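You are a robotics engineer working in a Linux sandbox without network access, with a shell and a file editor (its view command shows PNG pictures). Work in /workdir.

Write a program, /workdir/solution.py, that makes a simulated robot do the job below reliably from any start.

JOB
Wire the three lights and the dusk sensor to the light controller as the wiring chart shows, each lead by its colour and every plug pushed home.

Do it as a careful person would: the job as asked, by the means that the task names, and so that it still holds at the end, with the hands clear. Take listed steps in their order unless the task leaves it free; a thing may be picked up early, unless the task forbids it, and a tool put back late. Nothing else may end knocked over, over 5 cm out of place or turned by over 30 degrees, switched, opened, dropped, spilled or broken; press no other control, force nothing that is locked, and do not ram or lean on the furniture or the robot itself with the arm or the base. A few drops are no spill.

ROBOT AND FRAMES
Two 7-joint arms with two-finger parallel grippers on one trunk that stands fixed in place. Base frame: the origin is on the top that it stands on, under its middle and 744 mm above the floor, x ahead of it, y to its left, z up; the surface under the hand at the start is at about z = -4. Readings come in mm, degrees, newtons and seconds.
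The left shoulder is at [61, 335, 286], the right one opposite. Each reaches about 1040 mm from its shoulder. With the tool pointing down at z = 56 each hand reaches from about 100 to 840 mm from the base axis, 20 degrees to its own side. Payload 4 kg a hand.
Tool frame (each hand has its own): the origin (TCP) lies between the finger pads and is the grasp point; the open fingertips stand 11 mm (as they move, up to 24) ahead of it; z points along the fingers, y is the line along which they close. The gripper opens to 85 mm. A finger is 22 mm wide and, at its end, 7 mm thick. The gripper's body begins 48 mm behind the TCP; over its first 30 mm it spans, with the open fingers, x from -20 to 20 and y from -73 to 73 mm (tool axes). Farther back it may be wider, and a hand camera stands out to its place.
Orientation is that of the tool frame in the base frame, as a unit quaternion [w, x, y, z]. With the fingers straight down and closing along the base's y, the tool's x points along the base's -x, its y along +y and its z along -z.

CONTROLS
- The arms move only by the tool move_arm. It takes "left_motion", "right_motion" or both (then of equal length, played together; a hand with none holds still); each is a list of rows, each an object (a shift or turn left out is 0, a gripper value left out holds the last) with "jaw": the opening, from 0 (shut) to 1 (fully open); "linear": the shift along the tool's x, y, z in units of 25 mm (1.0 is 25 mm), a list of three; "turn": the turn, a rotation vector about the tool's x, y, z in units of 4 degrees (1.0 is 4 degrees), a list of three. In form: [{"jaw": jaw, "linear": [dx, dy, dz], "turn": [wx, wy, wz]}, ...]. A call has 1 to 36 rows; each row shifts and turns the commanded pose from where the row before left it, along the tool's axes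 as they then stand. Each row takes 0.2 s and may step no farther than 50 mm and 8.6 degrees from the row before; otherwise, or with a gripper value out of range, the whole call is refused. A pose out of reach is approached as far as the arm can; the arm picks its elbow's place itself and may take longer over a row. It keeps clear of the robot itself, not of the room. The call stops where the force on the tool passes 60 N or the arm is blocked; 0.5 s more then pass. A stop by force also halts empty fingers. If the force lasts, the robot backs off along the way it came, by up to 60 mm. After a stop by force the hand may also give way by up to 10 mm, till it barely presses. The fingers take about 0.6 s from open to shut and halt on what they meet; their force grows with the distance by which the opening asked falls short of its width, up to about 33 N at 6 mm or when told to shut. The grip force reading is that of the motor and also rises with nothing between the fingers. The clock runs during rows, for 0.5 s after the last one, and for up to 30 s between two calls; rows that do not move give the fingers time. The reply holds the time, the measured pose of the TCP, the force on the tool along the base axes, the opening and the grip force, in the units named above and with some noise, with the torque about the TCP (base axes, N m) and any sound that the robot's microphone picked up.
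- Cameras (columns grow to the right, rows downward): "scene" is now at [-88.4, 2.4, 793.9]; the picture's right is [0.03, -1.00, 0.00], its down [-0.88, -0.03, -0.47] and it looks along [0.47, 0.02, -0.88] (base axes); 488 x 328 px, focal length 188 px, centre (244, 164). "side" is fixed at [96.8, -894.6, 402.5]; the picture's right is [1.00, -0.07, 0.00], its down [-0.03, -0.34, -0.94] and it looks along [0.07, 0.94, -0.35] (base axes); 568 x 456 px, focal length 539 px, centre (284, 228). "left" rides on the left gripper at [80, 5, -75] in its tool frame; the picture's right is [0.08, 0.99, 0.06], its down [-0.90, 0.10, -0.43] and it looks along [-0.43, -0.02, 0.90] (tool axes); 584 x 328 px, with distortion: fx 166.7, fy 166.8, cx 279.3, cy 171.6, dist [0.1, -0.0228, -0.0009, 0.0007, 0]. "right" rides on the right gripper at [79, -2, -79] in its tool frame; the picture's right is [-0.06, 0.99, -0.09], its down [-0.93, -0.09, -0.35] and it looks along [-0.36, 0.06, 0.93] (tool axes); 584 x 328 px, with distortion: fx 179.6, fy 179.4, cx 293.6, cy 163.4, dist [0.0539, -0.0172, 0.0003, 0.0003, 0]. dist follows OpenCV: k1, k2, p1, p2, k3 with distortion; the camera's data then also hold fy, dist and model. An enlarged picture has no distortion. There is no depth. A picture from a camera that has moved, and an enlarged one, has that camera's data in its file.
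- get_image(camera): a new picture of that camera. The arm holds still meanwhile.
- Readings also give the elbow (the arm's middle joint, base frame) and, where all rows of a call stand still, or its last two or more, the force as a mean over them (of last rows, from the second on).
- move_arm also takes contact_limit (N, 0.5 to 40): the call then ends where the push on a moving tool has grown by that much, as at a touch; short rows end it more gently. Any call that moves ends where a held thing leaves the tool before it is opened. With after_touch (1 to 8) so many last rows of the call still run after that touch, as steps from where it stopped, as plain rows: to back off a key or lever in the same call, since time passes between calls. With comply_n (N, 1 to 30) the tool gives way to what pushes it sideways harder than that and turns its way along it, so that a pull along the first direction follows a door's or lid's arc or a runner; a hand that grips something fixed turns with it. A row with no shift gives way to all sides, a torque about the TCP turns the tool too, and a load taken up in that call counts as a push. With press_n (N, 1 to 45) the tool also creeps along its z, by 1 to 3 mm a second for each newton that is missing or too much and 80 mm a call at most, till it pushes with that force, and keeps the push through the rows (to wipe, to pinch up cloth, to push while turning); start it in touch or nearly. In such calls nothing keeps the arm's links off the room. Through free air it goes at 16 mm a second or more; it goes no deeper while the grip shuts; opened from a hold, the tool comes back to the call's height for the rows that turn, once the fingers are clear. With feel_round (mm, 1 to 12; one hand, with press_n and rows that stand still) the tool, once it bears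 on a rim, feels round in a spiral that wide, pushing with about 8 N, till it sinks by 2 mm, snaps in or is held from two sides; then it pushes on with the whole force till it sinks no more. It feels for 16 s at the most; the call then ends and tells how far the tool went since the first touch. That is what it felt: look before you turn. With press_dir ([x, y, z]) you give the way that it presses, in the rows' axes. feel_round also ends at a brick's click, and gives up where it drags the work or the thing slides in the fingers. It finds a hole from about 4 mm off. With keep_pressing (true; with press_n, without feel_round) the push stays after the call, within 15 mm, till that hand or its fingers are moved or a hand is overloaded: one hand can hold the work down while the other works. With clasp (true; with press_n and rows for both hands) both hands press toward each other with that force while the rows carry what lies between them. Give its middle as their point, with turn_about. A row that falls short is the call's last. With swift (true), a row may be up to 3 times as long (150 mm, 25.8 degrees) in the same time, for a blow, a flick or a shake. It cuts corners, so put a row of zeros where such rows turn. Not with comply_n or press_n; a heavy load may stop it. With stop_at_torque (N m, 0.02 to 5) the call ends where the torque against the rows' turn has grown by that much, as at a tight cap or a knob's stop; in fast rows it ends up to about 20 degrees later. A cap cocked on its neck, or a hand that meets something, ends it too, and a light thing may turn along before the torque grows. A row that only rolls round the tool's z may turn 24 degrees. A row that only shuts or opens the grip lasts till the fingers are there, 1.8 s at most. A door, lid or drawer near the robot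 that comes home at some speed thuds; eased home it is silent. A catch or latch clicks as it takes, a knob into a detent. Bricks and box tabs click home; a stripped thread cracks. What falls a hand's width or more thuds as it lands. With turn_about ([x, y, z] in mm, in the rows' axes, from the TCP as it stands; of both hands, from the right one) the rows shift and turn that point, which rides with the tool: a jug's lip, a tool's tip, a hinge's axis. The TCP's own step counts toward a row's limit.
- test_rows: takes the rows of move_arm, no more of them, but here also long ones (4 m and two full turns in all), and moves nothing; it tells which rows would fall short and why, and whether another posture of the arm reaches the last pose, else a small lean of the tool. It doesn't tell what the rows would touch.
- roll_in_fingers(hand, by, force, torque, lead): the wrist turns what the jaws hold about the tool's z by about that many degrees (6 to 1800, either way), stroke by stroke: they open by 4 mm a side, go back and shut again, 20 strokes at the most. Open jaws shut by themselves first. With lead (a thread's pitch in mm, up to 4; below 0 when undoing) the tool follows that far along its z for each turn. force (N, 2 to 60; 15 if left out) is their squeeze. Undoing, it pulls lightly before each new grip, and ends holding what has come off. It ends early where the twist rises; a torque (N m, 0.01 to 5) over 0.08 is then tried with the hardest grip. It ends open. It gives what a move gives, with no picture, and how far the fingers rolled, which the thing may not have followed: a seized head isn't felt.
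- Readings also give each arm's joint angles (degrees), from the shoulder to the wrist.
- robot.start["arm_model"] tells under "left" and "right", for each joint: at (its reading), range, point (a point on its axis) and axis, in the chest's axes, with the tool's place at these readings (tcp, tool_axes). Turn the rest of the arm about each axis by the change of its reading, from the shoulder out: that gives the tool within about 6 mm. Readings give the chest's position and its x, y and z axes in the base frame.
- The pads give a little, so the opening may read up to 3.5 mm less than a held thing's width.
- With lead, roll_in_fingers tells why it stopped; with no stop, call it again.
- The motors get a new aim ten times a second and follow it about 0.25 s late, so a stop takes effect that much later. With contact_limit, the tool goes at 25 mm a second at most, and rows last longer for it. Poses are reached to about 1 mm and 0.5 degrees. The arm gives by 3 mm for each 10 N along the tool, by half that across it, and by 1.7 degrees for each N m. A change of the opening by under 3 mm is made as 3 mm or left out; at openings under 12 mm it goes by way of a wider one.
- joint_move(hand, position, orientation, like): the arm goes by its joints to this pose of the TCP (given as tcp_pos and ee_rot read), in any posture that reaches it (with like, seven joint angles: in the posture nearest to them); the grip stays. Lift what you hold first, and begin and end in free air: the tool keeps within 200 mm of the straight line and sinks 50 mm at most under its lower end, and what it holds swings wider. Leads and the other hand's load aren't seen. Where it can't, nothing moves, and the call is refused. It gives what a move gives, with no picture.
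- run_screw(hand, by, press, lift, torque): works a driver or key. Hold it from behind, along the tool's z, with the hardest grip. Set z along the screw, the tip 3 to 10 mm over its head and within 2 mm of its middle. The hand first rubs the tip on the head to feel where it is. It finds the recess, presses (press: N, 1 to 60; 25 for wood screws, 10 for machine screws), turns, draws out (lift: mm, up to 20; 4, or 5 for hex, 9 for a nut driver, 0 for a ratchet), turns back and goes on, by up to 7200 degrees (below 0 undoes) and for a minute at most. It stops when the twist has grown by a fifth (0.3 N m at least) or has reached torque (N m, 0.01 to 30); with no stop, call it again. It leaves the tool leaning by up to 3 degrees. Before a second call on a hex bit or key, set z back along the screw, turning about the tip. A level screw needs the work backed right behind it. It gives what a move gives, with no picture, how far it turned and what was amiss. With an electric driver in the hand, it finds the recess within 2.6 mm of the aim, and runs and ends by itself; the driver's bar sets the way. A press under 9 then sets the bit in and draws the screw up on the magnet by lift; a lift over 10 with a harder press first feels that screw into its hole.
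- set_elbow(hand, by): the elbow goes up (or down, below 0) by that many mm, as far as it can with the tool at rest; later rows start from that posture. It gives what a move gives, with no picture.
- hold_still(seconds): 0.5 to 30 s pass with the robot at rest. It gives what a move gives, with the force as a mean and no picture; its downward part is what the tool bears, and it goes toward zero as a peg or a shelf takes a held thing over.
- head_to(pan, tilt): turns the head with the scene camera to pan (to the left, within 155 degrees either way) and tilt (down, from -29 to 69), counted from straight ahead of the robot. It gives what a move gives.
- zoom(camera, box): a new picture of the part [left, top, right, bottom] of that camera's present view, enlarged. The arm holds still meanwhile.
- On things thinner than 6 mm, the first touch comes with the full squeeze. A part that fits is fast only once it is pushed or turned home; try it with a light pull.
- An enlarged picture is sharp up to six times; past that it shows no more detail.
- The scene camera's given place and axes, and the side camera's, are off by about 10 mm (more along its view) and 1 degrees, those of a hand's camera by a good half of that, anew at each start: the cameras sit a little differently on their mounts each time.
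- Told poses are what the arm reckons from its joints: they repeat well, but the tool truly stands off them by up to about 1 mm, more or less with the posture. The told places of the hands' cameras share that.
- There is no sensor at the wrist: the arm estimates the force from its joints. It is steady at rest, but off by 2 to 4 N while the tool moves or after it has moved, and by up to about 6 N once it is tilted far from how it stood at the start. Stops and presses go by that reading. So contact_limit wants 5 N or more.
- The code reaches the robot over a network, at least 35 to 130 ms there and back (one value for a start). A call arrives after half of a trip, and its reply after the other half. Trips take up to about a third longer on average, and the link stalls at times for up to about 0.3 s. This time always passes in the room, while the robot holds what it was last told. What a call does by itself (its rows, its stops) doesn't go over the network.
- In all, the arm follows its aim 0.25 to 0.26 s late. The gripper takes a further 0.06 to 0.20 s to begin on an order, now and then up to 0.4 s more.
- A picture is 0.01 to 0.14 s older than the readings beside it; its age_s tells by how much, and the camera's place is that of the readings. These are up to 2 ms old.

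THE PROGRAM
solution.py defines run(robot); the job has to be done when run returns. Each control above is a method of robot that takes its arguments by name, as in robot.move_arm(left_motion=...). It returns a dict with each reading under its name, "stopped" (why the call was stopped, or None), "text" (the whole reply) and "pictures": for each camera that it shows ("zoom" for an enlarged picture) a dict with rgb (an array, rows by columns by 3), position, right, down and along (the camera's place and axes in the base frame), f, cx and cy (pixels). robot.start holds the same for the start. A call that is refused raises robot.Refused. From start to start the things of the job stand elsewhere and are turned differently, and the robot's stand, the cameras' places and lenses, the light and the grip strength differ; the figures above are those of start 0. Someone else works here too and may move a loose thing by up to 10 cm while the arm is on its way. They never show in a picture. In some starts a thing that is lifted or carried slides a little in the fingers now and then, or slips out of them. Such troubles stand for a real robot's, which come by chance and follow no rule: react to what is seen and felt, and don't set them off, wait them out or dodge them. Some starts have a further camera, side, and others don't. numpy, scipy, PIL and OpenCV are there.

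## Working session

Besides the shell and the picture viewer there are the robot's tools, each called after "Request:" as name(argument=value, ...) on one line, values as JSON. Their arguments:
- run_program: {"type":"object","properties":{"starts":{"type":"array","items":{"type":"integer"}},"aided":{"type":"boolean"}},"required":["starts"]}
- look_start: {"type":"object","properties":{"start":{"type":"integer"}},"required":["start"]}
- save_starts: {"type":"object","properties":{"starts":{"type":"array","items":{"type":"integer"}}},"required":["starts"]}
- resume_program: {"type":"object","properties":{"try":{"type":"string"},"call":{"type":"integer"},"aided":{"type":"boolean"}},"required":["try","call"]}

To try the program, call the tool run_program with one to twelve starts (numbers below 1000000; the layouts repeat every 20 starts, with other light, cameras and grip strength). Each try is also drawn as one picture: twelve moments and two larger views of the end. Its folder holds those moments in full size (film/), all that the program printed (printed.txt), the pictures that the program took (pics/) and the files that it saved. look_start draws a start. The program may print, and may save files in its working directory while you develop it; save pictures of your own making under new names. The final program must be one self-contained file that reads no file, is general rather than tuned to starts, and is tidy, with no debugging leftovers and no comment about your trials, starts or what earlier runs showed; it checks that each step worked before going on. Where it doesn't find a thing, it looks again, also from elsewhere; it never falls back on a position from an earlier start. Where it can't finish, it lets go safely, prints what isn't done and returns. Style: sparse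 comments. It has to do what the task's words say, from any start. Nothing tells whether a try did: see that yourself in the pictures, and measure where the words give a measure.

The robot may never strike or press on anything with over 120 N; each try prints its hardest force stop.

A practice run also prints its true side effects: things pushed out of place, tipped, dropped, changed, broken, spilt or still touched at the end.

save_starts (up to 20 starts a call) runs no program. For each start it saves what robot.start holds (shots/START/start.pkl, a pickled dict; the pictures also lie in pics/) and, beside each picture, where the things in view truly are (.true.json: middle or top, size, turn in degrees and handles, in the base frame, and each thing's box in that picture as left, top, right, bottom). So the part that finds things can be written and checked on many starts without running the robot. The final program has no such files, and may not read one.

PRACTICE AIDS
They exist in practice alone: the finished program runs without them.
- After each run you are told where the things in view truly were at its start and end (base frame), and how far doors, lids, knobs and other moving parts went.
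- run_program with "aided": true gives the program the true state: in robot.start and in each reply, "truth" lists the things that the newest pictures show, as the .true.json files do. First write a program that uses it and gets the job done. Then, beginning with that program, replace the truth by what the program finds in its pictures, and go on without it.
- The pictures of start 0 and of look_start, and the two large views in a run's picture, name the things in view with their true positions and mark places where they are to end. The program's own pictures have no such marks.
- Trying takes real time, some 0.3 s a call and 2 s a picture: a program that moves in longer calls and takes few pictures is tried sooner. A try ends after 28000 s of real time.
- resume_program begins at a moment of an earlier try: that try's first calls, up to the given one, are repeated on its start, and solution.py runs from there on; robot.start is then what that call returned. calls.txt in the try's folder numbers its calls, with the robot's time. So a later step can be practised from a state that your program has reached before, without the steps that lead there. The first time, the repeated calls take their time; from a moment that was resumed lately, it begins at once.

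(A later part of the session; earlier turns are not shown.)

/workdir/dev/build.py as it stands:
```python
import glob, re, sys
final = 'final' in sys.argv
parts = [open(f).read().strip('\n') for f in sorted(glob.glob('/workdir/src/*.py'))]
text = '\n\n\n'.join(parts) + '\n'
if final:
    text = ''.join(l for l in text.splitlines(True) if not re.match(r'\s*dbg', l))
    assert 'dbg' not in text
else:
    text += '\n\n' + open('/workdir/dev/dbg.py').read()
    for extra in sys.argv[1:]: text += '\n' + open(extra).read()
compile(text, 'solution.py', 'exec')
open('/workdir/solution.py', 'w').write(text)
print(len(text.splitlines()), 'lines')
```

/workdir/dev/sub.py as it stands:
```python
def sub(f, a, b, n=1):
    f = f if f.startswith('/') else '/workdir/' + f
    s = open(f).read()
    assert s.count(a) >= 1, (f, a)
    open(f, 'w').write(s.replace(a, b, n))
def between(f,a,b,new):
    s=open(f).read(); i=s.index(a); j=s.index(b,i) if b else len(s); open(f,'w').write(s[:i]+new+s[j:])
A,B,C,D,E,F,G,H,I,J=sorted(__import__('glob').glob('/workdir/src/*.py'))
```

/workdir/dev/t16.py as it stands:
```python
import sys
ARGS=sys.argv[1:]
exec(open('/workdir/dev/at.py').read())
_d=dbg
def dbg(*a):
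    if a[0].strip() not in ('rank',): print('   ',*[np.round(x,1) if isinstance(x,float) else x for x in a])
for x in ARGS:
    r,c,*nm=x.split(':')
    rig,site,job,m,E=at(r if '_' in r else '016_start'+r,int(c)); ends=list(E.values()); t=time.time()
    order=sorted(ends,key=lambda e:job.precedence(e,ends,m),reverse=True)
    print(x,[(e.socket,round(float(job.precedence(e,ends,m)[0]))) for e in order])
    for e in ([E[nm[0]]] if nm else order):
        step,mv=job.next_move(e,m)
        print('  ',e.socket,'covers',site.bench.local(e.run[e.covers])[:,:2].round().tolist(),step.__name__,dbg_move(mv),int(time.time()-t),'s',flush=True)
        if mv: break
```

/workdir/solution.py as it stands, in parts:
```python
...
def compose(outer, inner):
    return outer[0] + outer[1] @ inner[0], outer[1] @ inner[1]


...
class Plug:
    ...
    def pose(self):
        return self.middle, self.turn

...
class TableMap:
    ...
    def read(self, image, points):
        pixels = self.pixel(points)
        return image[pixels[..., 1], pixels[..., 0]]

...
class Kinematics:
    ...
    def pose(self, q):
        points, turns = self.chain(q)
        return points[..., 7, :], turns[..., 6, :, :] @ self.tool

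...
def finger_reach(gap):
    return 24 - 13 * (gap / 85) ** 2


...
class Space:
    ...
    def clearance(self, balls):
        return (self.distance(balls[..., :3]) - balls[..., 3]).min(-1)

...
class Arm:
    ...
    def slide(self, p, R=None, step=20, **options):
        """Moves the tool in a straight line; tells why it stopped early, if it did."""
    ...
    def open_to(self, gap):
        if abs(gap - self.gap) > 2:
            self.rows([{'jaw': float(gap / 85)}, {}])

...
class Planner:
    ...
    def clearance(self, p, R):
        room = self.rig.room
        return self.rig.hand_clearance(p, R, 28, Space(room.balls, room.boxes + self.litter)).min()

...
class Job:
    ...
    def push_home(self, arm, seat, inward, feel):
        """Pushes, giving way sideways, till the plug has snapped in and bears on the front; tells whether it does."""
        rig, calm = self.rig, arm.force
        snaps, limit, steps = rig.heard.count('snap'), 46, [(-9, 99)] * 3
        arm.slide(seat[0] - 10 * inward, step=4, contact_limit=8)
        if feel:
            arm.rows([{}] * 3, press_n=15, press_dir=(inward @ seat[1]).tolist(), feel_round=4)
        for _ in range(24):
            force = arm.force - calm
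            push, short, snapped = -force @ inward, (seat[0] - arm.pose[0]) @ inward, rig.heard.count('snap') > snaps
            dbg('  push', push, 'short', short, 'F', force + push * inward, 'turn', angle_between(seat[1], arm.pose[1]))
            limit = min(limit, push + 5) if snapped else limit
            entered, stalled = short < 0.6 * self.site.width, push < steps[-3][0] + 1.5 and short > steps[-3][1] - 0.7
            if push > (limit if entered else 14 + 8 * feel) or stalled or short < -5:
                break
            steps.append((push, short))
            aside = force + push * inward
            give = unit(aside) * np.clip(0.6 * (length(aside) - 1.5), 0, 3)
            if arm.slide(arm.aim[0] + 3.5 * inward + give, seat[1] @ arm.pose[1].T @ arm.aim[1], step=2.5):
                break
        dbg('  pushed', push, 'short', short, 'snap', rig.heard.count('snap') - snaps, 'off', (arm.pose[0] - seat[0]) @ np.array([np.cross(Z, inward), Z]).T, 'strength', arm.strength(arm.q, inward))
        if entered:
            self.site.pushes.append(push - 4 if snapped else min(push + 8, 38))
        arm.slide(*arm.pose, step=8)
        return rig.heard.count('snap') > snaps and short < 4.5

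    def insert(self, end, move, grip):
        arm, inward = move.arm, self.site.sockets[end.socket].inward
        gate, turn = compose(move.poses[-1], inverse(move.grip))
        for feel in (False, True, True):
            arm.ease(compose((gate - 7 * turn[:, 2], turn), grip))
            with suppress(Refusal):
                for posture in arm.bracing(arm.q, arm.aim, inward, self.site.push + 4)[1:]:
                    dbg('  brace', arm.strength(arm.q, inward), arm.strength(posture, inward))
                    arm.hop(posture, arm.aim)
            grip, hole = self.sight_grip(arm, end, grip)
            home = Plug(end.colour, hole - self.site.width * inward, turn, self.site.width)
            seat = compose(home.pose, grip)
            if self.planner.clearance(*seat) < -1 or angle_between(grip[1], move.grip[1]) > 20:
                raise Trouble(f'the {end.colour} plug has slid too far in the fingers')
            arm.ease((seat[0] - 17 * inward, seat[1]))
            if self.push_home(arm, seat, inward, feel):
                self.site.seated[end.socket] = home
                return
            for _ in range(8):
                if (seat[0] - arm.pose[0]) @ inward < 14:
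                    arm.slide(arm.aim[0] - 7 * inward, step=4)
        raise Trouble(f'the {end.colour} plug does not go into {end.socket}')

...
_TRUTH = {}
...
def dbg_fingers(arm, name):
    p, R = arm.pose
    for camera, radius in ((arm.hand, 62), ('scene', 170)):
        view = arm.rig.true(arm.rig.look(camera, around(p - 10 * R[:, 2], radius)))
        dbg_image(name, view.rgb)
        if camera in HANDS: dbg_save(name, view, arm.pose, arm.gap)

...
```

View /workdir/dev/m.png

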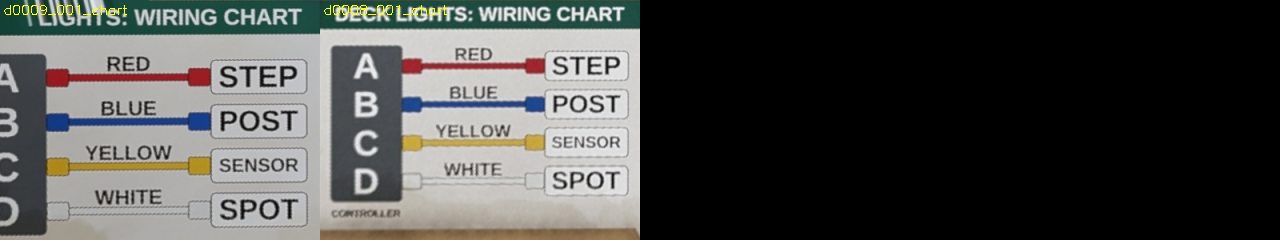

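Request:
resume_program(try="029_start297", call=899)

```text
start 297: the program ran to its end; ended at 1978 s after 285 calls; force stops 0; side effects: none; picture: runs/030_start297/film.png
truly, at the start (base frame, mm): red lead middle [161.0, -102.0, 3.0]; red plug middle [192.0, 167.0, 7.0], turned -98.0 degrees; red plug middle [127.0, -372.0, 7.0], turned 177.0 degrees; blue lead middle [9.0, -295.0, 2.0]; blue plug middle [111.0, -72.0, 7.0], turned -135.0 degrees; blue plug middle [80.0, -520.0, 7.0], turned -51.0 degrees; yellow lead middle [183.0, -41.0, 2.0]; yellow plug middle [158.0, 231.0, 7.0], turned -24.0 degrees; yellow plug middle [174.0, -309.0, 9.0], turned 166.0 degrees; white lead middle [159.0, -181.0, 2.0]; white plug middle [129.0, 90.0, 7.0], turned 115.0 degrees; white plug middle [180.0, -452.0, 7.0], turned -70.0 degrees; wiring chart middle [502.0, -221.0, 125.0], turned -92.0 degrees
truly, at the end (base frame, mm): red lead middle [157.0, -86.0, 22.0]; red plug middle [185.0, 82.0, 7.0], turned 153.0 degrees; red plug middle [224.0, -78.0, 7.0], turned 42.0 degrees; blue lead middle [140.0, 24.0, 9.0]; blue plug middle [130.0, 278.0, 7.0], turned -12.0 degrees; blue plug middle [221.0, -145.0, 37.0], turned 115.0 degrees; yellow lead middle [163.0, -50.0, 6.0]; yellow plug middle [158.0, 223.0, 7.0], turned -38.0 degrees; yellow plug middle [151.0, -321.0, 10.0], turned -98.0 degrees; white lead middle [64.0, 8.0, 2.0]; white plug middle [-47.0, 257.0, 7.0], turned -140.0 degrees; white plug middle [159.0, -248.0, 7.0], turned 22.0 degrees
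SEATED 1 calls 285
```

```bash
cd /workdir && python3 dev/build.py; for s in 317 337; do grep -B7 -A1 -e 'no free way' -e 'does not go' runs/029_start$s/log.txt | grep -v -e rank -e ' ends ' -e 'None \[.stops so far: [0-9]*.\]$' -e resync -e ' sight ' | sed -e 's/ [0-9]*s\]/]/' -e 's/  */ /g' | cut -c1-150; done; grep -H 'pushed.*snap 0' runs/029_start{317,337,297,281,289,291,293,282,283,298}/log.txt runs/028_*/log.txt | sed -e 's/runs.//' -e 's/.log.txt//' -e 's/ [0-9]*s\]/]/' -e 's/  */ /g' | grep -v start277 | cut -c1-90
```

```text
2274 lines
the left hand finds no place to look from
[29] words ('POST', 'STEP', 'SPOT', 'SENSOR') [[0.36, 0.24, 0.88, -0.04], [-0.14, 0.16, -0.08, 0.84]]
[32] words ('A', 'B', 'C', 'D') [[-0.27, 0.37, 0.94, 0.45], [-0.4, 0.66, 0.58, 0.93], [0.92, -0.31, -0.26, -0.37], [-0.14, 0.81, 0.56, 0.62]]
[36] words ('A', 'B', 'C', 'D') [[0.92, -0.31, -0.28, -0.37], [-0.13, 0.78, 0.56, 0.65], [-0.29, 0.38, 0.94, 0.51], [-0.4, 0.67, 0.6, 0.95]]
the right arm finds no free way
[40] words ('A', 'B', 'C', 'D') [[-0.14, 0.75, 0.57, 0.53], [-0.26, 0.32, 0.91, 0.44], [-0.35, 0.65, 0.58, 0.92], [0.89, -0.3, -0.27, -0.37]]
--
[1252] push 26.64 short 2.22 F [ 0. 2.4 -0.1] turn 0.35
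[1253] push 31.85 short 2.13 F [0. 2.9 0.1] turn 0.4
[1254] push 35.45 short 1.92 F [0. 3.1 0.1] turn 0.41
[1255] push 38.72 short 1.93 F [ 0. 1.4 -0.2] turn 0.54
[1256] push 43.14 short 1.72 F [0. 2.6 0.7] turn 0.53
[1257] push 48.27 short 1.62 F [0.1 4.4 0.9] turn 0.35
[1257] pushed 48.27 short 1.62 snap 0 off [-0.2 -1. ] strength 58.15
the yellow plug does not go into C
the left hand finds no place to look from
[28] words ('POST', 'STEP', 'SPOT', 'SENSOR') [[-0.13, 0.15, -0.06, 0.76], [0.31, 0.22, 0.85, -0.07]]
[31] words ('A', 'B', 'C', 'D') [[-0.14, 0.79, 0.54, 0.65], [0.93, -0.31, -0.28, -0.39], [-0.39, 0.64, 0.63, 0.92], [-0.35, 0.41, 0.93, 0.47]]
[35] words ('A', 'B', 'C', 'D') [[0.92, -0.3, -0.26, -0.37], [-0.14, 0.81, 0.57, 0.64], [-0.33, 0.39, 0.95, 0.46], [-0.34, 0.63, 0.58, 0.91]]
the right arm finds no free way
[40] words ('A', 'B', 'C', 'D') [[-0.36, 0.65, 0.59, 0.93], [-0.29, 0.34, 0.92, 0.44], [-0.14, 0.8, 0.58, 0.63], [0.91, -0.32, -0.28, -0.39]]
029_start317:[1216] pushed 38.63 short -5.34 snap 0 off [-0.1 0.3] strength 55.35
029_start317:[1238] pushed 48.84 short -0.96 snap 0 off [-0.4 -0.8] strength 58.61
029_start317:[1257] pushed 48.27 short 1.62 snap 0 off [-0.2 -1. ] strength 58.15
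029_start337:[850] pushed 32.54 short 8.29 snap 0 off [-0.5 -0.6] strength 45.49
029_start293:[472] pushed 29.21 short 6.39 snap 0 off [-0.5 1.3] strength 44.79
029_start293:[493] pushed 28.45 short 6.42 snap 0 off [-0.5 0.4] strength 45.65
028_start266:[486] pushed 17.68 short 10.63 snap 0 off [-1.9 -0.1] strength 43.01
028_start269:[669] pushed 45.01 short 3.86 snap 0 off [1.6 1. ] strength 45.79
028_start269:[688] pushed 45.72 short 3.73 snap 0 off [1.2 1.8] strength 47.28
028_start269:[706] pushed 46.75 short 3.54 snap 0 off [1.5 1.9] strength 48.7
```

```bash
cd /workdir && awk -F'[][ ]' '($2>=1170 && $2<=1380)' runs/029_start317/log.txt | grep -v -e rank -e ' ends ' -e 'None \[.stops so far: [0-9]*.\]$' -e resync -e snag -e 'hop off' -e hover | sed -e 's/ [0-9]*s\]/]/' -e 's/  */ /g' -e 's/ turn.*//' -e 's/ true None//' | awk '/ push /{n++; if(n%2!=0) next} {print}' | cut -c1-110; grep 'pushed.*snap 1' runs/029_start317/log.txt | cut -c1-50
```

```text
[1180] try yellow C plug l t15 l0 r-15 c80 n11 h88
[1184] beside 0 inf
[1189] grip 0 15.6 [-0.1 -1.7 3.4] [ 0.4 -0.2 0.5]
[1201] held yellow score 0.91 fill 1.0 w 15.26 [-0.1 -0. -0.8] [-0.9 1.8 0.3]
[1201] hole 0.4 [-0. -0.3 0.1]
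[1204] push 3.93 short 7.86 F [0. 1.8 0.1]
[1206] push 9.52 short 5.67 F [0. 1.7 0.6]
[1208] push 15.82 short 3.97 F [0. 1.5 1.9]
[1210] push 22.62 short 2.66 F [0. 1.4 0.8]
[1212] push 29.71 short 1.77 F [ 0. 0.2 -0.2]
[1214] push 37.33 short 0.57 F [0. 1.7 0.7]
[1216] push 38.63 short -5.34 F [0. 2.2 0.5]
[1216] pushed 38.63 short -5.34 snap 0 off [-0.1 0.3] strength 55.35
[1221] brace 49.95 51.12
[1223] held yellow score 0.82 fill 1.0 w 15.56 [-4.4 0.2 -1. ] [-1.3 -0.8 -0.7]
[1223] hole 0.83 [-0. 0.1 0.3]
[1226] > move_arm stopped in row 3 (left hand): it sank and bears again, or is held from two sides; the comman
[1227] push 6.68 short 1.95 F [-0. -1.7 -2.6]
[1229] push 15.32 short 1.75 F [ 0. 1.6 -0.1]
[1231] push 23.73 short 0.84 F [0. 2. 0.9]
[1233] push 29.84 short -0.16 F [ 0. 2.4 -0.6]
[1235] push 36.63 short -0.86 F [0. 1.7 0.1]
[1237] push 44.24 short -1.06 F [0. 2.8 1.2]
[1238] pushed 48.84 short -0.96 snap 0 off [-0.4 -0.8] strength 58.61
[1243] held yellow score 0.91 fill 1.0 w 15.59 [-0.7 0.3 -0.3] [-1.3 -0.2 -0.7]
[1243] hole 0.85 [-0. 0.1 0.3]
[1246] > move_arm stopped in row 3 (left hand): it sank and bears again, or is held from two sides; the comman
[1246] push 0.91 short 0.73 F [ 0. 0.6 -0.3]
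[1248] push 10.33 short 2.82 F [ 0. 2. -1.7]
[1250] push 19.35 short 2.42 F [0. 3.1 1.2]
[1252] push 26.64 short 2.22 F [ 0. 2.4 -0.1]
[1254] push 35.45 short 1.92 F [0. 3.1 0.1]
[1256] push 43.14 short 1.72 F [0. 2.6 0.7]
[1257] pushed 48.27 short 1.62 snap 0 off [-0.2 -1. ] strength 58.15
[1280] try yellow C plug l t20 l0 r-5 c38 n7 h89
[1283] beside 2 5.19
[1297] try yellow C draw l t0 l6 r-0 c30 n7 h72
[1305] > move_arm stopped in row 12 (left hand): the force on the tool changed by as much as was asked; the co
[1307] cord grip 2.0 [-0.4 -0.4 1.4] 1.71
[1328] try yellow C plug l t10 l0 r-5 c62 n8 h89
[1331] beside 0 3.28
[1336] grip 0 15.6 [ 0.1 -0.2 1.7] [0.7 0. 0.4]
[1343] held yellow score 0.91 fill 1.0 w 15.29 [-0.1 0.1 -0.6] [-0.5 3.7 0.4]
[1343] hole 0.86 [ 0. -0.1 0.1]
[1345] push 1.02 short 9.24 F [0. 1.2 0.8]
[1347] push 6.3 short 6.66 F [0. 0.1 0.9]
[1349] push 12.81 short 4.75 F [0. 0.6 0.8]
[1351] push 18.81 short 3.55 F [0. 0.4 1.5]
[1353] push 25.72 short 1.65 F [0. 1.2 0.9]
[1355] > move_arm None ['heard: snap']
[1355] push 33.5 short 0.76 F [ 0. 0. -0.2]
[1357] push 40.13 short -1.05 F [ 0. 1.5 -0.6]
[1357] pushed 40.13 short -1.05 snap 1 off [ 0.4 -0.2] strength 47.62
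[1374] stray red 97.96 97.96
[1374] stray blue 70.51 70.51
[246 499s]   pushed 25.73 short 0.19 snap 1 off [ 
[378 723s]   pushed 21.52 short 1.24 snap 1 off [-
[489 906s]   pushed 33.23 short 1.26 snap 1 off [-
[582 1070s]   pushed 28.52 short 0.87 snap 1 off [
[982 1876s]   pushed 25.43 short -0.37 snap 1 off 
[1065 2003s]   pushed 25.85 short 0.32 snap 1 off 
[1132 2116s]   pushed 27.88 short -0.65 snap 1 off
[1357 2474s]   pushed 40.13 short -1.05 snap 1 off
```

```bash
cd /workdir && python3 - <<'EOF'
exec(open('dev/sub.py').read())
sub(J,'''        arm.slide(seat[0] - 10 * inward, step=4, contact_limit=8)
''','''        if (seat[0] - arm.pose[0]) @ inward > 10:
            arm.slide(seat[0] - 10 * inward, step=4, contact_limit=8)
''')
sub(J,'''    def insert(self, end, move, grip):
''','''    def take_boot(self, arm, home, grip):
        """Shifts the grip to the boot of a plug that stands in its socket; gives the pose in which the fingers bear on its shoulders."""
        p, R = grip
        corner = p + finger_reach(home.width) * R[:, 2] + 11 * R[:, 0] * np.sign(R[0, 0])
        p, R = compose(home.pose, (p - [corner[0] + home.width, 0, max(corner[2] + 1.5, 0)], R))
        if self.planner.clearance(p - 4 * home.pin, R) < 0:
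            return None
        arm.open_to(home.width + 7)
        arm.slide(p - 4 * home.pin, R, contact_limit=8)
        arm.open_to(0)
        dbg('  boot', arm.gap, arm.force, (arm.pose[0] - p) @ home.turn); dbg_fingers(arm, 'boot')
        return p, R

    def insert(self, end, move, grip):
''')
sub(J,'''            if self.push_home(arm, seat, inward, feel):
                self.site.seated[end.socket] = home
                return
            for _ in range(8):
                if (seat[0] - arm.pose[0]) @ inward < 14:
                    arm.slide(arm.aim[0] - 7 * inward, step=4)
''','''            snapped = self.push_home(arm, seat, inward, feel)
            slipped = not snapped and (seat[0] - arm.pose[0]) @ inward < 1.5
            if slipped:
                seat = self.take_boot(arm, home, grip) or seat
                snapped = self.push_home(arm, seat, inward, False)
            if snapped:
                self.site.seated[end.socket] = home
                return
            for _ in range(8):
                if (seat[0] - arm.pose[0]) @ inward < 14 + 4 * slipped:
                    arm.slide(arm.aim[0] - 7 * inward, step=4)
            if slipped:
                break
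''')
EOF
python3 dev/build.py && python3 - <<'EOF'
exec(open('/workdir/dev/sub.py').read())
S='/workdir/solution.py'
sub(S,'''            if push > (limit if entered''','''            if _TRUTH.get('force') and short < 4 and push > 6 and not snapped: break
            if push > (limit if entered''')
sub(S,'''            snapped = self.push_home(arm, seat, inward, feel)
            slipped = not snapped and (seat[0] - arm.pose[0]) @ inward < 1.5
''','''            _TRUTH['force'] = forced = self.site.bench.origin[0] > 270 and end.socket not in _TRUTH
            _TRUTH[end.socket] = 1
            snapped = self.push_home(arm, seat, inward, feel)
            _TRUTH['force'] = False
            slipped = not snapped and (seat[0] - arm.pose[0]) @ inward < (6 if forced else 1.5)
''')
EOF
python3 -c "import ast;ast.parse(open('/workdir/solution.py').read())"; timeout 300 python3 dev/t16.py 029_start283:$(ls runs/029_start283/*map.jpg | sed -n 2p | sed 's/.*\/d0*\([0-9]*\)_.*/\1/') 028_start277:481:SENSOR 028_start277:736:SPOT | cut -c1-200; grep -c "_TRUTH.get('force')" solution.py
```

```text
2295 lines
029_start283:124 [('D', 3), ('STEP', -3), ('A', -3), ('SENSOR', -4), ('C', -4), ('POST', -5), ('B', -5)]
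      snag D 0.0 True
   D covers [] plug_in l t25 l0 r0 c28 n13 h88 1 s
028_start277:481:SENSOR [('SPOT', -1), ('D', -1), ('SENSOR', -2), ('C', -2)]
      snag SENSOR 0.0 True
   SENSOR covers [[-73.0, 86.0], [-30.0, 318.0], [-26.0, 198.0]] plug_in r t30F l-0 r30 c152 n25 h386 1 s
028_start277:736:SPOT [('SPOT', 0), ('D', 0), ('SENSOR', -2), ('C', -2)]
      snag SPOT 0.0 True
   SPOT covers [[-134.0, 192.0], [-56.0, 198.0]] plug_in l t10F l-0 r-30 c105 n12 h91 1 s
1
```

```bash
cd /workdir && wc -l src/*.py solution.py && ls runs | tail -20 && cat dev/build.py
```

```text
    94 src/a_base.py
   101 src/b_view.py
    99 src/c_chart.py
   157 src/d_sockets.py
   252 src/e_leads.py
   142 src/f_space.py
   378 src/g_arm.py
   146 src/h_site.py
   322 src/i_plans.py
   482 src/j_job.py
  2299 solution.py
  4472 total
028_start270
028_start272
028_start273
028_start274
028_start275
028_start276
028_start277
029_start281
029_start282
029_start283
029_start285
029_start289
029_start291
029_start293
029_start296
029_start297
029_start298
029_start317
029_start337
030_start297
import glob, re, sys
final = 'final' in sys.argv
parts = [open(f).read().strip('\n') for f in sorted(glob.glob('/workdir/src/*.py'))]
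text = '\n\n\n'.join(parts) + '\n'
if final:
    text = ''.join(l for l in text.splitlines(True) if not re.match(r'\s*dbg', l))
    assert 'dbg' not in text
else:
    text += '\n\n' + open('/workdir/dev/dbg.py').read()
    for extra in sys.argv[1:]: text += '\n' + open(extra).read()
compile(text, 'solution.py', 'exec')
open('/workdir/solution.py', 'w').write(text)
print(len(text.splitlines()), 'lines')
```

```bash
cd /workdir && cp solution.py /tmp/test_build.py && python3 dev/build.py && diff solution.py /tmp/test_build.py; cp /tmp/test_build.py solution.py
```

```text
2295 lines
1925a1926
>             if _TRUTH.get('force') and short < 4 and push > 6 and not snapped: break
1966a1968,1969
>             _TRUTH['force'] = forced = self.site.bench.origin[0] > 270 and end.socket not in _TRUTH
>             _TRUTH[end.socket] = 1
1968c1971,1972
<             slipped = not snapped and (seat[0] - arm.pose[0]) @ inward < 1.5
---
>             _TRUTH['force'] = False
>             slipped = not snapped and (seat[0] - arm.pose[0]) @ inward < (6 if forced else 1.5)
```

Request:
run_program(starts=[357,377,300,301,303,304,306,309])

```text
start 357: the program ran to its end; ended at 2844 s after 1467 calls; force stops 0; side effects: none; picture: runs/031_start357/film.png
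truly, at the start (base frame, mm): red lead middle [157.0, -101.0, 3.0]; red plug middle [192.0, 168.0, 7.0], turned -71.0 degrees; red plug middle [128.0, -370.0, 7.0], turned -175.0 degrees; blue lead middle [9.0, -295.0, 2.0]; blue plug middle [111.0, -72.0, 7.0], turned -136.0 degrees; blue plug middle [80.0, -520.0, 7.0], turned -50.0 degrees; yellow lead middle [185.0, -43.0, 2.0]; yellow plug middle [159.0, 229.0, 7.0], turned -20.0 degrees; yellow plug middle [177.0, -311.0, 9.0], turned 166.0 degrees; white lead middle [159.0, -182.0, 2.0]; white plug middle [118.0, 87.0, 7.0], turned 160.0 degrees; white plug middle [180.0, -453.0, 7.0], turned -97.0 degrees; wiring chart middle [502.0, -220.0, 125.0], turned -92.0 degrees; lamp carton middle [501.0, 325.0, 41.0], turned -97.0 degrees
truly, at the end (base frame, mm): red lead middle [106.0, 11.0, 13.0]; red plug middle [228.0, 31.0, 38.0], turned -91.0 degrees; red plug middle [226.0, -93.0, 38.0], turned 96.0 degrees; blue lead middle [108.0, 12.0, 12.0]; blue plug middle [230.0, 150.0, 37.0], turned -77.0 degrees; blue plug middle [226.0, -144.0, 38.0], turned 125.0 degrees; yellow lead middle [103.0, -427.0, 18.0]; yellow plug middle [221.0, -489.0, 38.0], turned -91.0 degrees; yellow plug middle [104.0, -291.0, 8.0], turned 69.0 degrees; white lead middle [177.0, -353.0, 41.0]; white plug middle [224.0, -246.0, 37.0], turned -84.0 degrees; white plug middle [222.0, -370.0, 38.0], turned -90.0 degrees
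SEATED 7 calls 1465

start 377: the program ran to its end; ended at 3938 s after 2405 calls; force stops 0; side effects: dl red lead is still touched; picture: runs/031_start377/film.png
truly, at the start (base frame, mm): red lead middle [159.0, -103.0, 3.0]; red plug middle [191.0, 165.0, 7.0], turned -92.0 degrees; red plug middle [127.0, -372.0, 7.0], turned -155.0 degrees; blue lead middle [9.0, -295.0, 2.0]; blue plug middle [111.0, -73.0, 7.0], turned -132.0 degrees; blue plug middle [80.0, -520.0, 7.0], turned -52.0 degrees; yellow lead middle [182.0, -39.0, 2.0]; yellow plug middle [158.0, 233.0, 7.0], turned -23.0 degrees; yellow plug middle [172.0, -307.0, 8.0], turned 165.0 degrees; white lead middle [159.0, -181.0, 2.0]; white plug middle [128.0, 89.0, 7.0], turned 156.0 degrees; white plug middle [180.0, -452.0, 7.0], turned -75.0 degrees; wiring chart middle [502.0, -221.0, 125.0], turned -92.0 degrees
truly, at the end (base frame, mm): red lead middle [129.0, 4.0, 20.0]; red plug middle [228.0, 31.0, 38.0], turned 87.0 degrees; red plug middle [226.0, -93.0, 38.0], turned 95.0 degrees; blue lead middle [164.0, 10.0, 16.0]; blue plug middle [230.0, 151.0, 38.0], turned 87.0 degrees; blue plug middle [226.0, -144.0, 37.0], turned 89.0 degrees; yellow lead middle [144.0, -312.0, 38.0]; yellow plug middle [224.0, -195.0, 37.0], turned -91.0 degrees; yellow plug middle [220.0, -489.0, 38.0], turned -92.0 degrees; white lead middle [158.0, -319.0, 21.0]; white plug middle [224.0, -246.0, 38.0], turned 89.0 degrees; white plug middle [222.0, -370.0, 38.0], turned -90.0 degrees
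SEATED 8 calls 2400

start 300: the program ran to its end; ended at 1247 s after 804 calls; force stops 0; side effects: none; picture: runs/031_start300/film.png
truly, at the start (base frame, mm): red lead middle [292.0, 97.0, -1.0]; red plug middle [318.0, 361.0, 4.0], turned -84.0 degrees; red plug middle [275.0, -170.0, 4.0], turned -48.0 degrees; blue lead middle [200.0, -149.0, 0.0]; blue plug middle [273.0, 108.0, 4.0], turned -119.0 degrees; blue plug middle [176.0, -418.0, 4.0], turned -125.0 degrees; yellow lead middle [110.0, -30.0, -1.0]; yellow plug middle [54.0, 202.0, 4.0], turned -71.0 degrees; yellow plug middle [133.0, -288.0, 4.0], turned -107.0 degrees; white lead middle [234.0, -74.0, -1.0]; white plug middle [222.0, 199.0, 4.0], turned -79.0 degrees; white plug middle [246.0, -346.0, 4.0], turned -80.0 degrees; wiring chart middle [562.0, 34.0, 122.0], turned -85.0 degrees; lamp carton middle [584.0, 478.0, 72.0], turned 22.0 degrees
truly, at the end (base frame, mm): red lead middle [192.0, 144.0, 13.0]; red plug middle [316.0, 165.0, 35.0], turned 109.0 degrees; red plug middle [319.0, 40.0, 34.0], turned 108.0 degrees; blue lead middle [193.0, 146.0, 15.0]; blue plug middle [313.0, 285.0, 34.0], turned 88.0 degrees; blue plug middle [320.0, -10.0, 34.0], turned -135.0 degrees; yellow lead middle [200.0, -214.0, 12.0]; yellow plug middle [322.0, -60.0, 34.0], turned 134.0 degrees; yellow plug middle [329.0, -355.0, 34.0], turned 91.0 degrees; white lead middle [191.0, -145.0, 10.0]; white plug middle [323.0, -109.0, 34.0], turned -10.0 degrees; white plug middle [326.0, -235.0, 34.0], turned 103.0 degrees
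SEATED 8 calls 804

start 301: the program ran to its end; ended at 1614 s after 963 calls; force stops 0; side effects: none; picture: runs/031_start301/film.png
truly, at the start (base frame, mm): red lead middle [278.0, 320.0, -1.0]; red plug middle [177.0, 568.0, 4.0], turned 31.0 degrees; red plug middle [272.0, 57.0, 4.0], turned 142.0 degrees; blue lead middle [122.0, 242.0, -1.0]; blue plug middle [126.0, 505.0, 4.0], turned -82.0 degrees; blue plug middle [68.0, -19.0, 4.0], turned -89.0 degrees; yellow lead middle [187.0, 138.0, -1.0]; yellow plug middle [172.0, 404.0, 4.0], turned -73.0 degrees; yellow plug middle [92.0, -84.0, 4.0], turned 177.0 degrees; white lead middle [248.0, 190.0, -1.0]; white plug middle [293.0, 412.0, 4.0], turned -52.0 degrees; white plug middle [203.0, -66.0, 4.0], turned -74.0 degrees; lamp carton middle [654.0, 652.0, 78.0], turned 171.0 degrees; wiring chart middle [566.0, 160.0, 134.0], turned -93.0 degrees
truly, at the end (base frame, mm): red lead middle [198.0, 262.0, 15.0]; red plug middle [322.0, 374.0, 37.0], turned -94.0 degrees; red plug middle [309.0, 255.0, 37.0], turned 80.0 degrees; blue lead middle [197.0, 340.0, 19.0]; blue plug middle [335.0, 494.0, 37.0], turned -95.0 degrees; blue plug middle [304.0, 203.0, 38.0], turned -87.0 degrees; yellow lead middle [177.0, -6.0, 8.0]; yellow plug middle [299.0, 149.0, 37.0], turned 57.0 degrees; yellow plug middle [269.0, -142.0, 37.0], turned -102.0 degrees; white lead middle [152.0, 33.0, 11.0]; white plug middle [293.0, 95.0, 37.0], turned -75.0 degrees; white plug middle [282.0, -23.0, 37.0], turned -147.0 degrees
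SEATED 8 calls 963

start 303: the program ran to its end; ended at 847 s after 565 calls; force stops 0; side effects: none; picture: runs/031_start303/film.png
truly, at the start (base frame, mm): red lead middle [173.0, 109.0, 0.0]; red plug middle [218.0, 343.0, 6.0], turned 139.0 degrees; red plug middle [156.0, -150.0, 5.0], turned -5.0 degrees; blue lead middle [226.0, 33.0, 2.0]; blue plug middle [135.0, 287.0, 5.0], turned -61.0 degrees; blue plug middle [299.0, -229.0, 5.0], turned -177.0 degrees; yellow lead middle [252.0, 83.0, 0.0]; yellow plug middle [257.0, 355.0, 5.0], turned -151.0 degrees; yellow plug middle [217.0, -187.0, 5.0], turned -100.0 degrees; white lead middle [225.0, -81.0, 1.0]; white plug middle [211.0, 192.0, 5.0], turned -87.0 degrees; white plug middle [241.0, -353.0, 5.0], turned -89.0 degrees; wiring chart middle [572.0, 46.0, 133.0], turned -86.0 degrees; tie carton middle [646.0, -487.0, 22.0], turned -54.0 degrees
truly, at the end (base frame, mm): red lead middle [224.0, 56.0, 18.0]; red plug middle [307.0, 178.0, 36.0], turned -82.0 degrees; red plug middle [315.0, 54.0, 36.0], turned -95.0 degrees; blue lead middle [198.0, 140.0, 14.0]; blue plug middle [299.0, 298.0, 36.0], turned 94.0 degrees; blue plug middle [320.0, 4.0, 36.0], turned -94.0 degrees; yellow lead middle [228.0, -155.0, 13.0]; yellow plug middle [323.0, -46.0, 36.0], turned 110.0 degrees; yellow plug middle [343.0, -340.0, 35.0], turned 97.0 degrees; white lead middle [194.0, -152.0, 11.0]; white plug middle [326.0, -97.0, 36.0], turned 176.0 degrees; white plug middle [335.0, -221.0, 35.0], turned 110.0 degrees
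SEATED 8 calls 565

start 304: the program ran to its end; ended at 1044 s after 778 calls; force stops 0; side effects: none; picture: runs/031_start304/film.png
truly, at the start (base frame, mm): red lead middle [278.0, 164.0, 0.0]; red plug middle [356.0, 420.0, 4.0], turned -113.0 degrees; red plug middle [165.0, -76.0, 4.0], turned -116.0 degrees; blue lead middle [110.0, -44.0, -1.0]; blue plug middle [161.0, 207.0, 4.0], turned -103.0 degrees; blue plug middle [168.0, -298.0, 4.0], turned -66.0 degrees; yellow lead middle [151.0, 81.0, 0.0]; yellow plug middle [157.0, 324.0, 4.0], turned -43.0 degrees; yellow plug middle [59.0, -170.0, 4.0], turned -135.0 degrees; white lead middle [266.0, 5.0, -1.0]; white plug middle [246.0, 268.0, 4.0], turned -78.0 degrees; white plug middle [243.0, -255.0, 4.0], turned -94.0 degrees; wiring chart middle [553.0, 33.0, 131.0], turned -96.0 degrees; lamp carton middle [626.0, 518.0, 41.0], turned -67.0 degrees
truly, at the end (base frame, mm): red lead middle [252.0, 125.0, 12.0]; red plug middle [317.0, 217.0, 38.0], turned 80.0 degrees; red plug middle [307.0, 101.0, 39.0], turned -10.0 degrees; blue lead middle [204.0, 212.0, 11.0]; blue plug middle [327.0, 337.0, 38.0], turned 83.0 degrees; blue plug middle [302.0, 46.0, 39.0], turned -88.0 degrees; yellow lead middle [156.0, -145.0, 15.0]; yellow plug middle [297.0, -10.0, 39.0], turned 107.0 degrees; yellow plug middle [272.0, -301.0, 39.0], turned 86.0 degrees; white lead middle [147.0, -109.0, 12.0]; white plug middle [292.0, -65.0, 38.0], turned 0.0 degrees; white plug middle [282.0, -181.0, 38.0], turned 95.0 degrees
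SEATED 8 calls 778

start 306: the program ran to its end; ended at 1949 s after 1234 calls; force stops 0; side effects: none; picture: runs/031_start306/film.png
truly, at the start (base frame, mm): red lead middle [149.0, -112.0, 0.0]; red plug middle [169.0, 145.0, 4.0], turned -88.0 degrees; red plug middle [189.0, -374.0, 4.0], turned -87.0 degrees; blue lead middle [233.0, -219.0, 2.0]; blue plug middle [239.0, 27.0, 4.0], turned -153.0 degrees; blue plug middle [127.0, -451.0, 4.0], turned -34.0 degrees; yellow lead middle [197.0, 90.0, -1.0]; yellow plug middle [167.0, 340.0, 4.0], turned -71.0 degrees; yellow plug middle [229.0, -144.0, 4.0], turned -86.0 degrees; white lead middle [282.0, -62.0, 0.0]; white plug middle [274.0, 208.0, 4.0], turned -5.0 degrees; white plug middle [209.0, -302.0, 7.0], turned 98.0 degrees; wiring chart middle [579.0, 80.0, 127.0], turned -89.0 degrees; lamp carton middle [585.0, 470.0, 73.0], turned -1.0 degrees
truly, at the end (base frame, mm): red lead middle [178.0, 82.0, 9.0]; red plug middle [314.0, 165.0, 33.0], turned -24.0 degrees; red plug middle [311.0, 37.0, 33.0], turned -171.0 degrees; blue lead middle [192.0, 127.0, 11.0]; blue plug middle [317.0, 285.0, 33.0], turned 78.0 degrees; blue plug middle [310.0, -11.0, 34.0], turned -92.0 degrees; yellow lead middle [192.0, -203.0, 13.0]; yellow plug middle [309.0, -59.0, 34.0], turned 89.0 degrees; yellow plug middle [301.0, -355.0, 33.0], turned 92.0 degrees; white lead middle [212.0, -225.0, 16.0]; white plug middle [308.0, -107.0, 33.0], turned -91.0 degrees; white plug middle [304.0, -235.0, 33.0], turned 93.0 degrees
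SEATED 8 calls 1233

start 309: the program ran to its end; ended at 1401 s after 852 calls; force stops 0; side effects: none; picture: runs/031_start309/film.png
truly, at the start (base frame, mm): red lead middle [226.0, 241.0, 1.0]; red plug middle [169.0, 508.0, 6.0], turned -70.0 degrees; red plug middle [282.0, -26.0, 6.0], turned -84.0 degrees; blue lead middle [64.0, -5.0, 1.0]; blue plug middle [24.0, 250.0, 6.0], turned -80.0 degrees; blue plug middle [106.0, -233.0, 6.0], turned -72.0 degrees; yellow lead middle [192.0, 237.0, 2.0]; yellow plug middle [267.0, 481.0, 7.0], turned -155.0 degrees; yellow plug middle [180.0, -34.0, 6.0], turned -25.0 degrees; white lead middle [215.0, 131.0, 2.0]; white plug middle [270.0, 385.0, 6.0], turned -111.0 degrees; white plug middle [229.0, -139.0, 6.0], turned -54.0 degrees; wiring chart middle [546.0, 141.0, 135.0], turned -80.0 degrees; lamp carton middle [587.0, 618.0, 43.0], turned -92.0 degrees
truly, at the end (base frame, mm): red lead middle [153.0, 185.0, 13.0]; red plug middle [278.0, 295.0, 39.0], turned 93.0 degrees; red plug middle [285.0, 175.0, 39.0], turned -157.0 degrees; blue lead middle [177.0, 217.0, 21.0]; blue plug middle [270.0, 414.0, 39.0], turned -84.0 degrees; blue plug middle [288.0, 122.0, 39.0], turned -29.0 degrees; yellow lead middle [180.0, -66.0, 15.0]; yellow plug middle [291.0, 70.0, 39.0], turned 93.0 degrees; yellow plug middle [307.0, -224.0, 39.0], turned -90.0 degrees; white lead middle [158.0, -51.0, 12.0]; white plug middle [294.0, 17.0, 39.0], turned 82.0 degrees; white plug middle [301.0, -104.0, 39.0], turned 149.0 degrees
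SEATED 8 calls 852
```

```bash
cd /workdir && for d in runs/031_start30*; do echo == $d; grep -e boot -e pushed $d/log.txt | cut -c1-150 | head -30; done | head -120
```

```text
== runs/031_start300
[111 178s]   pushed 36.3 short 1.88 snap 1 off [-0.   1.2] strength 40.77
[164 257s]   pushed 33.86 short 1.62 snap 1 off [0.4 1.3] strength 48.15
[215 332s]   pushed 16.74 short 9.32 snap 0 off [0.4 0.5] strength 37.64
[231 364s]   pushed 29.23 short 7.2 snap 0 off [0.4 0.8] strength 37.42
[249 394s]   pushed 24.83 short 7.39 snap 0 off [0.9 0.9] strength 37.06
[357 561s]   pushed 38.58 short 1.56 snap 1 off [0.  0.7] strength 41.21
[410 639s]   pushed 35.2 short 2.77 snap 0 off [0.2 2.1] strength 45.3
[497 772s]   pushed 35.72 short 0.33 snap 1 off [-0.   0.5] strength 53.21
[579 900s]   pushed 24.72 short 2.84 snap 0 off [0.1 1.8] strength 54.13
[706 1114s]   pushed 16.22 short 9.19 snap 0 off [-0.1  1.5] strength 58.95
[721 1139s]   pushed 32.88 short 3.12 snap 1 off [-0.3  0.9] strength 55.37
[773 1214s]   pushed 38.83 short 1.46 snap 1 off [0.3 1.1] strength 57.54
== runs/031_start301
[147 256s]   pushed 14.8 short 3.45 snap 0 off [0.  0.7] strength 36.94
[151 262s]   boot 9.5 [0.1 1.1 0.2] [-4.1 -0.9 -0.1]
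[160 269s]   pushed 25.32 short 0.53 snap 1 off [-0.2 -0.2] strength 36.44
[241 413s]   pushed 18.5 short 2.97 snap 0 off [0.6 0.1] strength 33.88
[245 418s]   boot 9.2 [ 0.4 -0.3 -0.4] [-3.6 -0.8 -0.2]
[251 422s]   pushed 31.16 short 1.7 snap 1 off [-0.8  0.2] strength 34.0
[302 504s]   pushed 10.9 short 3.61 snap 0 off [0.2 0.1] strength 68.45
[306 509s]   boot 9.5 [-2.7  0.7  1.4] [-4.1 -0.  -0.6]
[312 513s]   pushed 20.76 short -0.13 snap 1 off [-0.3 -1.2] strength 62.64
[453 764s]   pushed 16.01 short 3.69 snap 0 off [0.3 1.2] strength 41.83
[457 769s]   boot 9.5 [-1.7  2.5  1.3] [-4.8 -0.4 -0.9]
[465 776s]   pushed 24.55 short 0.66 snap 1 off [-0.3 -1.3] strength 42.33
[519 863s]   pushed 41.87 short 8.75 snap 0 off [-3.8  0.5] strength 49.59
[536 896s]   pushed 45.19 short 7.77 snap 0 off [-1.4 -0.3] strength 49.99
[553 929s]   pushed 41.2 short 7.98 snap 0 off [-4.1  3. ] strength 48.61
[652 1125s]   pushed 17.0 short 0.18 snap 1 off [0.5 0.5] strength 47.22
[695 1190s]   pushed 14.45 short 1.91 snap 0 off [-0.4  0.8] strength 52.71
[699 1195s]   boot 9.2 [0.3 0.8 3.3] [-3.   0.2  0.3]
[707 1202s]   pushed 23.86 short 1.57 snap 1 off [ 0.5 -0.2] strength 53.63
[787 1335s]   pushed 19.35 short -0.54 snap 1 off [ 0.9 -0.6] strength 54.08
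[862 1460s]   pushed 7.58 short 2.79 snap 0 off [ 0.5 -1.1] strength 52.69
[866 1465s]   boot 9.5 [-1.3  5.3  0.6] [-4.7  1.5  0.2]
[873 1470s]   pushed 19.74 short 0.32 snap 1 off [ 1.7 -0. ] strength 51.46
== runs/031_start303
[100 157s]   pushed 33.96 short 0.98 snap 1 off [-1.2  1.1] strength 41.52
[147 229s]   pushed 38.36 short 1.46 snap 1 off [-1.3  1.4] strength 47.69
[193 296s]   pushed 24.81 short 3.01 snap 0 off [-0.2  0.2] strength 42.71
[197 301s]   boot 8.2 [-0.2  1.3  2.1] [-4.5 -0.1 -0.2]
[211 313s]   pushed 38.27 short 1.22 snap 1 off [-0.  -0.6] strength 43.32
[254 380s]   pushed 30.69 short 3.53 snap 0 off [-1.1  1.5] strength 64.03
[258 385s]   boot 7.9 [0.2 1.6 0.4] [-3.9 -0.6 -0.1]
[267 392s]   pushed 43.7 short 1.67 snap 1 off [-0.9 -1.4] strength 53.92
[321 471s]   pushed 30.88 short 0.27 snap 1 off [-0.1  0.6] strength 53.36
[396 599s]   pushed 25.21 short 3.5 snap 0 off [-1.1  1.1] strength 50.36
[400 604s]   boot 8.9 [-1.2  2.8 -0.3] [-4.1  0.3 -0.2]
[410 612s]   pushed 43.25 short 1.16 snap 1 off [ 0.  -0.4] strength 47.51
[456 681s]   pushed 24.68 short 2.05 snap 0 off [-0.3  1.5] strength 42.65
[528 810s]   pushed 25.63 short 2.22 snap 0 off [-0.9  0.3] strength 47.04
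[532 816s]   boot 7.9 [0.7 0.7 0.7] [-4.3  0.2  0.2]
[542 824s]   pushed 42.44 short 2.23 snap 1 off [-0.1 -0.5] strength 49.53
== runs/031_start304
[150 220s]   pushed 23.79 short 1.12 snap 1 off [-0.4  1. ] strength 50.89
[204 286s]   pushed 16.25 short 0.56 snap 1 off [0.2 0.9] strength 50.04
[256 350s]   pushed 26.03 short 0.34 snap 1 off [0.3 0.8] strength 38.81
[337 474s]   pushed 22.01 short 0.96 snap 1 off [0.6 1.2] strength 58.0
[388 538s]   pushed 19.59 short 3.48 snap 0 off [0.1 1.1] strength 42.99
[392 543s]   boot 0.0 [-3.4 -1.2  0.5] [-6.5 -1.4  0.5]
[405 554s]   pushed 33.38 short 6.0 snap 0 off [-3.7 -0.2] strength 44.15
[457 626s]   pushed 21.16 short 3.78 snap 0 off [-0.7  0.1] strength 46.97
[461 631s]   boot 10.0 [ 0.7  2.8 -0.2] [-5.7  2.6  0.2]
[474 643s]   pushed 28.84 short 0.83 snap 1 off [2.2 0.4] strength 45.8
[610 851s]   pushed 29.55 short 0.88 snap 1 off [-0.3  0.7] strength 57.25
[659 910s]   pushed 27.0 short -0.13 snap 1 off [0.  0.6] strength 49.26
[746 1021s]   pushed 32.98 short 1.07 snap 1 off [-0.1  1.1] strength 59.68
== runs/031_start306
[105 171s]   pushed 27.44 short 0.71 snap 1 off [0.1 0.7] strength 40.14
[159 258s]   pushed 27.24 short -0.45 snap 1 off [-0.1  0.4] strength 88.74
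[277 464s]   pushed 14.12 short 3.96 snap 0 off [0.1 1.2] strength 49.97
[281 469s]   boot 14.8 [-1.7  2.5  0.9] [-3.9 -0.2 -0. ]
[294 480s]   pushed 32.84 short 2.82 snap 0 off [ 1.2 -5.8] strength 46.09
[340 552s]   pushed 30.3 short -0.73 snap 1 off [-0.3  0.5] strength 43.78
[413 664s]   pushed 8.88 short 3.79 snap 0 off [ 0.2 -0.1] strength 50.71
[417 669s]   boot 14.8 [-1.3 -0.3  0.4] [-3.8 -0.8  0.3]
[426 676s]   pushed 24.83 short -6.18 snap 0 off [ 0.8 -2.8] strength 47.55
[484 755s]   pushed 34.18 short 0.05 snap 1 off [0.1 0.6] strength 55.99
[541 837s]   pushed 16.6 short 3.96 snap 0 off [0.1 0.3] strength 37.64
[545 842s]   boot 14.8 [0.2 0.4 0.9] [-3.4  0.9  1. ]
[557 852s]   pushed 29.39 short -2.91 snap 1 off [ 0.8 -0.9] strength 37.62
[685 1063s]   pushed 11.0 short 3.66 snap 0 off [-0.4 -0.3] strength 38.33
[689 1068s]   boot 11.5 [0.5 1.4 1.7] [-4.8  0.1  0.7]
[703 1080s]   pushed 33.97 short -1.13 snap 1 off [-1.4  5.3] strength 38.95
[813 1269s]   pushed 24.42 short 2.27 snap 0 off [0.  0.7] strength 40.51
[1136 1800s]   pushed 10.32 short 2.8 snap 0 off [-0.  -1.3] strength 53.81
[1140 1805s]   boot 14.8 [1.1 0.9 2. ] [-3.9  0.5  0.1]
[1150 1813s]   pushed 29.64 short -6.06 snap 1 off [-0.  -0.7] strength 54.18
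== runs/031_start309
[106 170s]   pushed 21.36 short 3.77 snap 0 off [-0.1  0.7] strength 48.5
[110 175s]   boot 9.2 [-2.5 -1.9  2.4] [-4.9 -0.1 -0.9]
[120 184s]   pushed 33.39 short 0.86 snap 1 off [-0.6 -1.6] strength 50.68
[202 321s]   pushed 35.13 short 0.74 snap 1 off [0.8 0.7] strength 49.91
[255 402s]   pushed 24.12 short 3.88 snap 0 off [0.1 0.6] strength 40.17
[259 408s]   boot 9.2 [-3.3  2.   2.2] [-4.8  0.6  0.1]
[270 417s]   pushed 31.74 short 0.45 snap 1 off [ 0.6 -0.4] strength 39.85
[316 492s]   pushed 21.77 short 3.12 snap 0 off [-0.8  0.3] strength 58.82
[320 497s]   boot 8.8 [0.5 1.3 0.1] [-5.2 -0.  -0.4]
[328 504s]   pushed 30.04 short 2.75 snap 1 off [-0.2 -0.2] strength 62.52
[477 768s]   pushed 37.49 short 0.33 snap 1 off [-0.1  0.7] strength 55.31
[565 910s]   pushed 31.57 short 1.66 snap 1 off [-0.4  1.4] strength 52.69
[667 1119s]   pushed 40.65 short 2.93 snap 0 off [1.2 1.5] strength 44.4
[671 1124s]   boot 9.2 [-1.6  0.5  2.1] [-3.8  0.2  0.3]
[677 1128s]   pushed 37.88 short 1.83 snap 1 off [0.1 0.3] strength 44.95
[764 1274s]   pushed 28.74 short 3.95 snap 0 off [-0.   1.6] strength 48.31
[768 1279s]   boot 8.8 [1.2 0.7 1. ] [-3.9 -0.  -0.9]
[778 1288s]   pushed 38.82 short 2.45 snap 1 off [-0.5 -1.6] strength 49.86
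```

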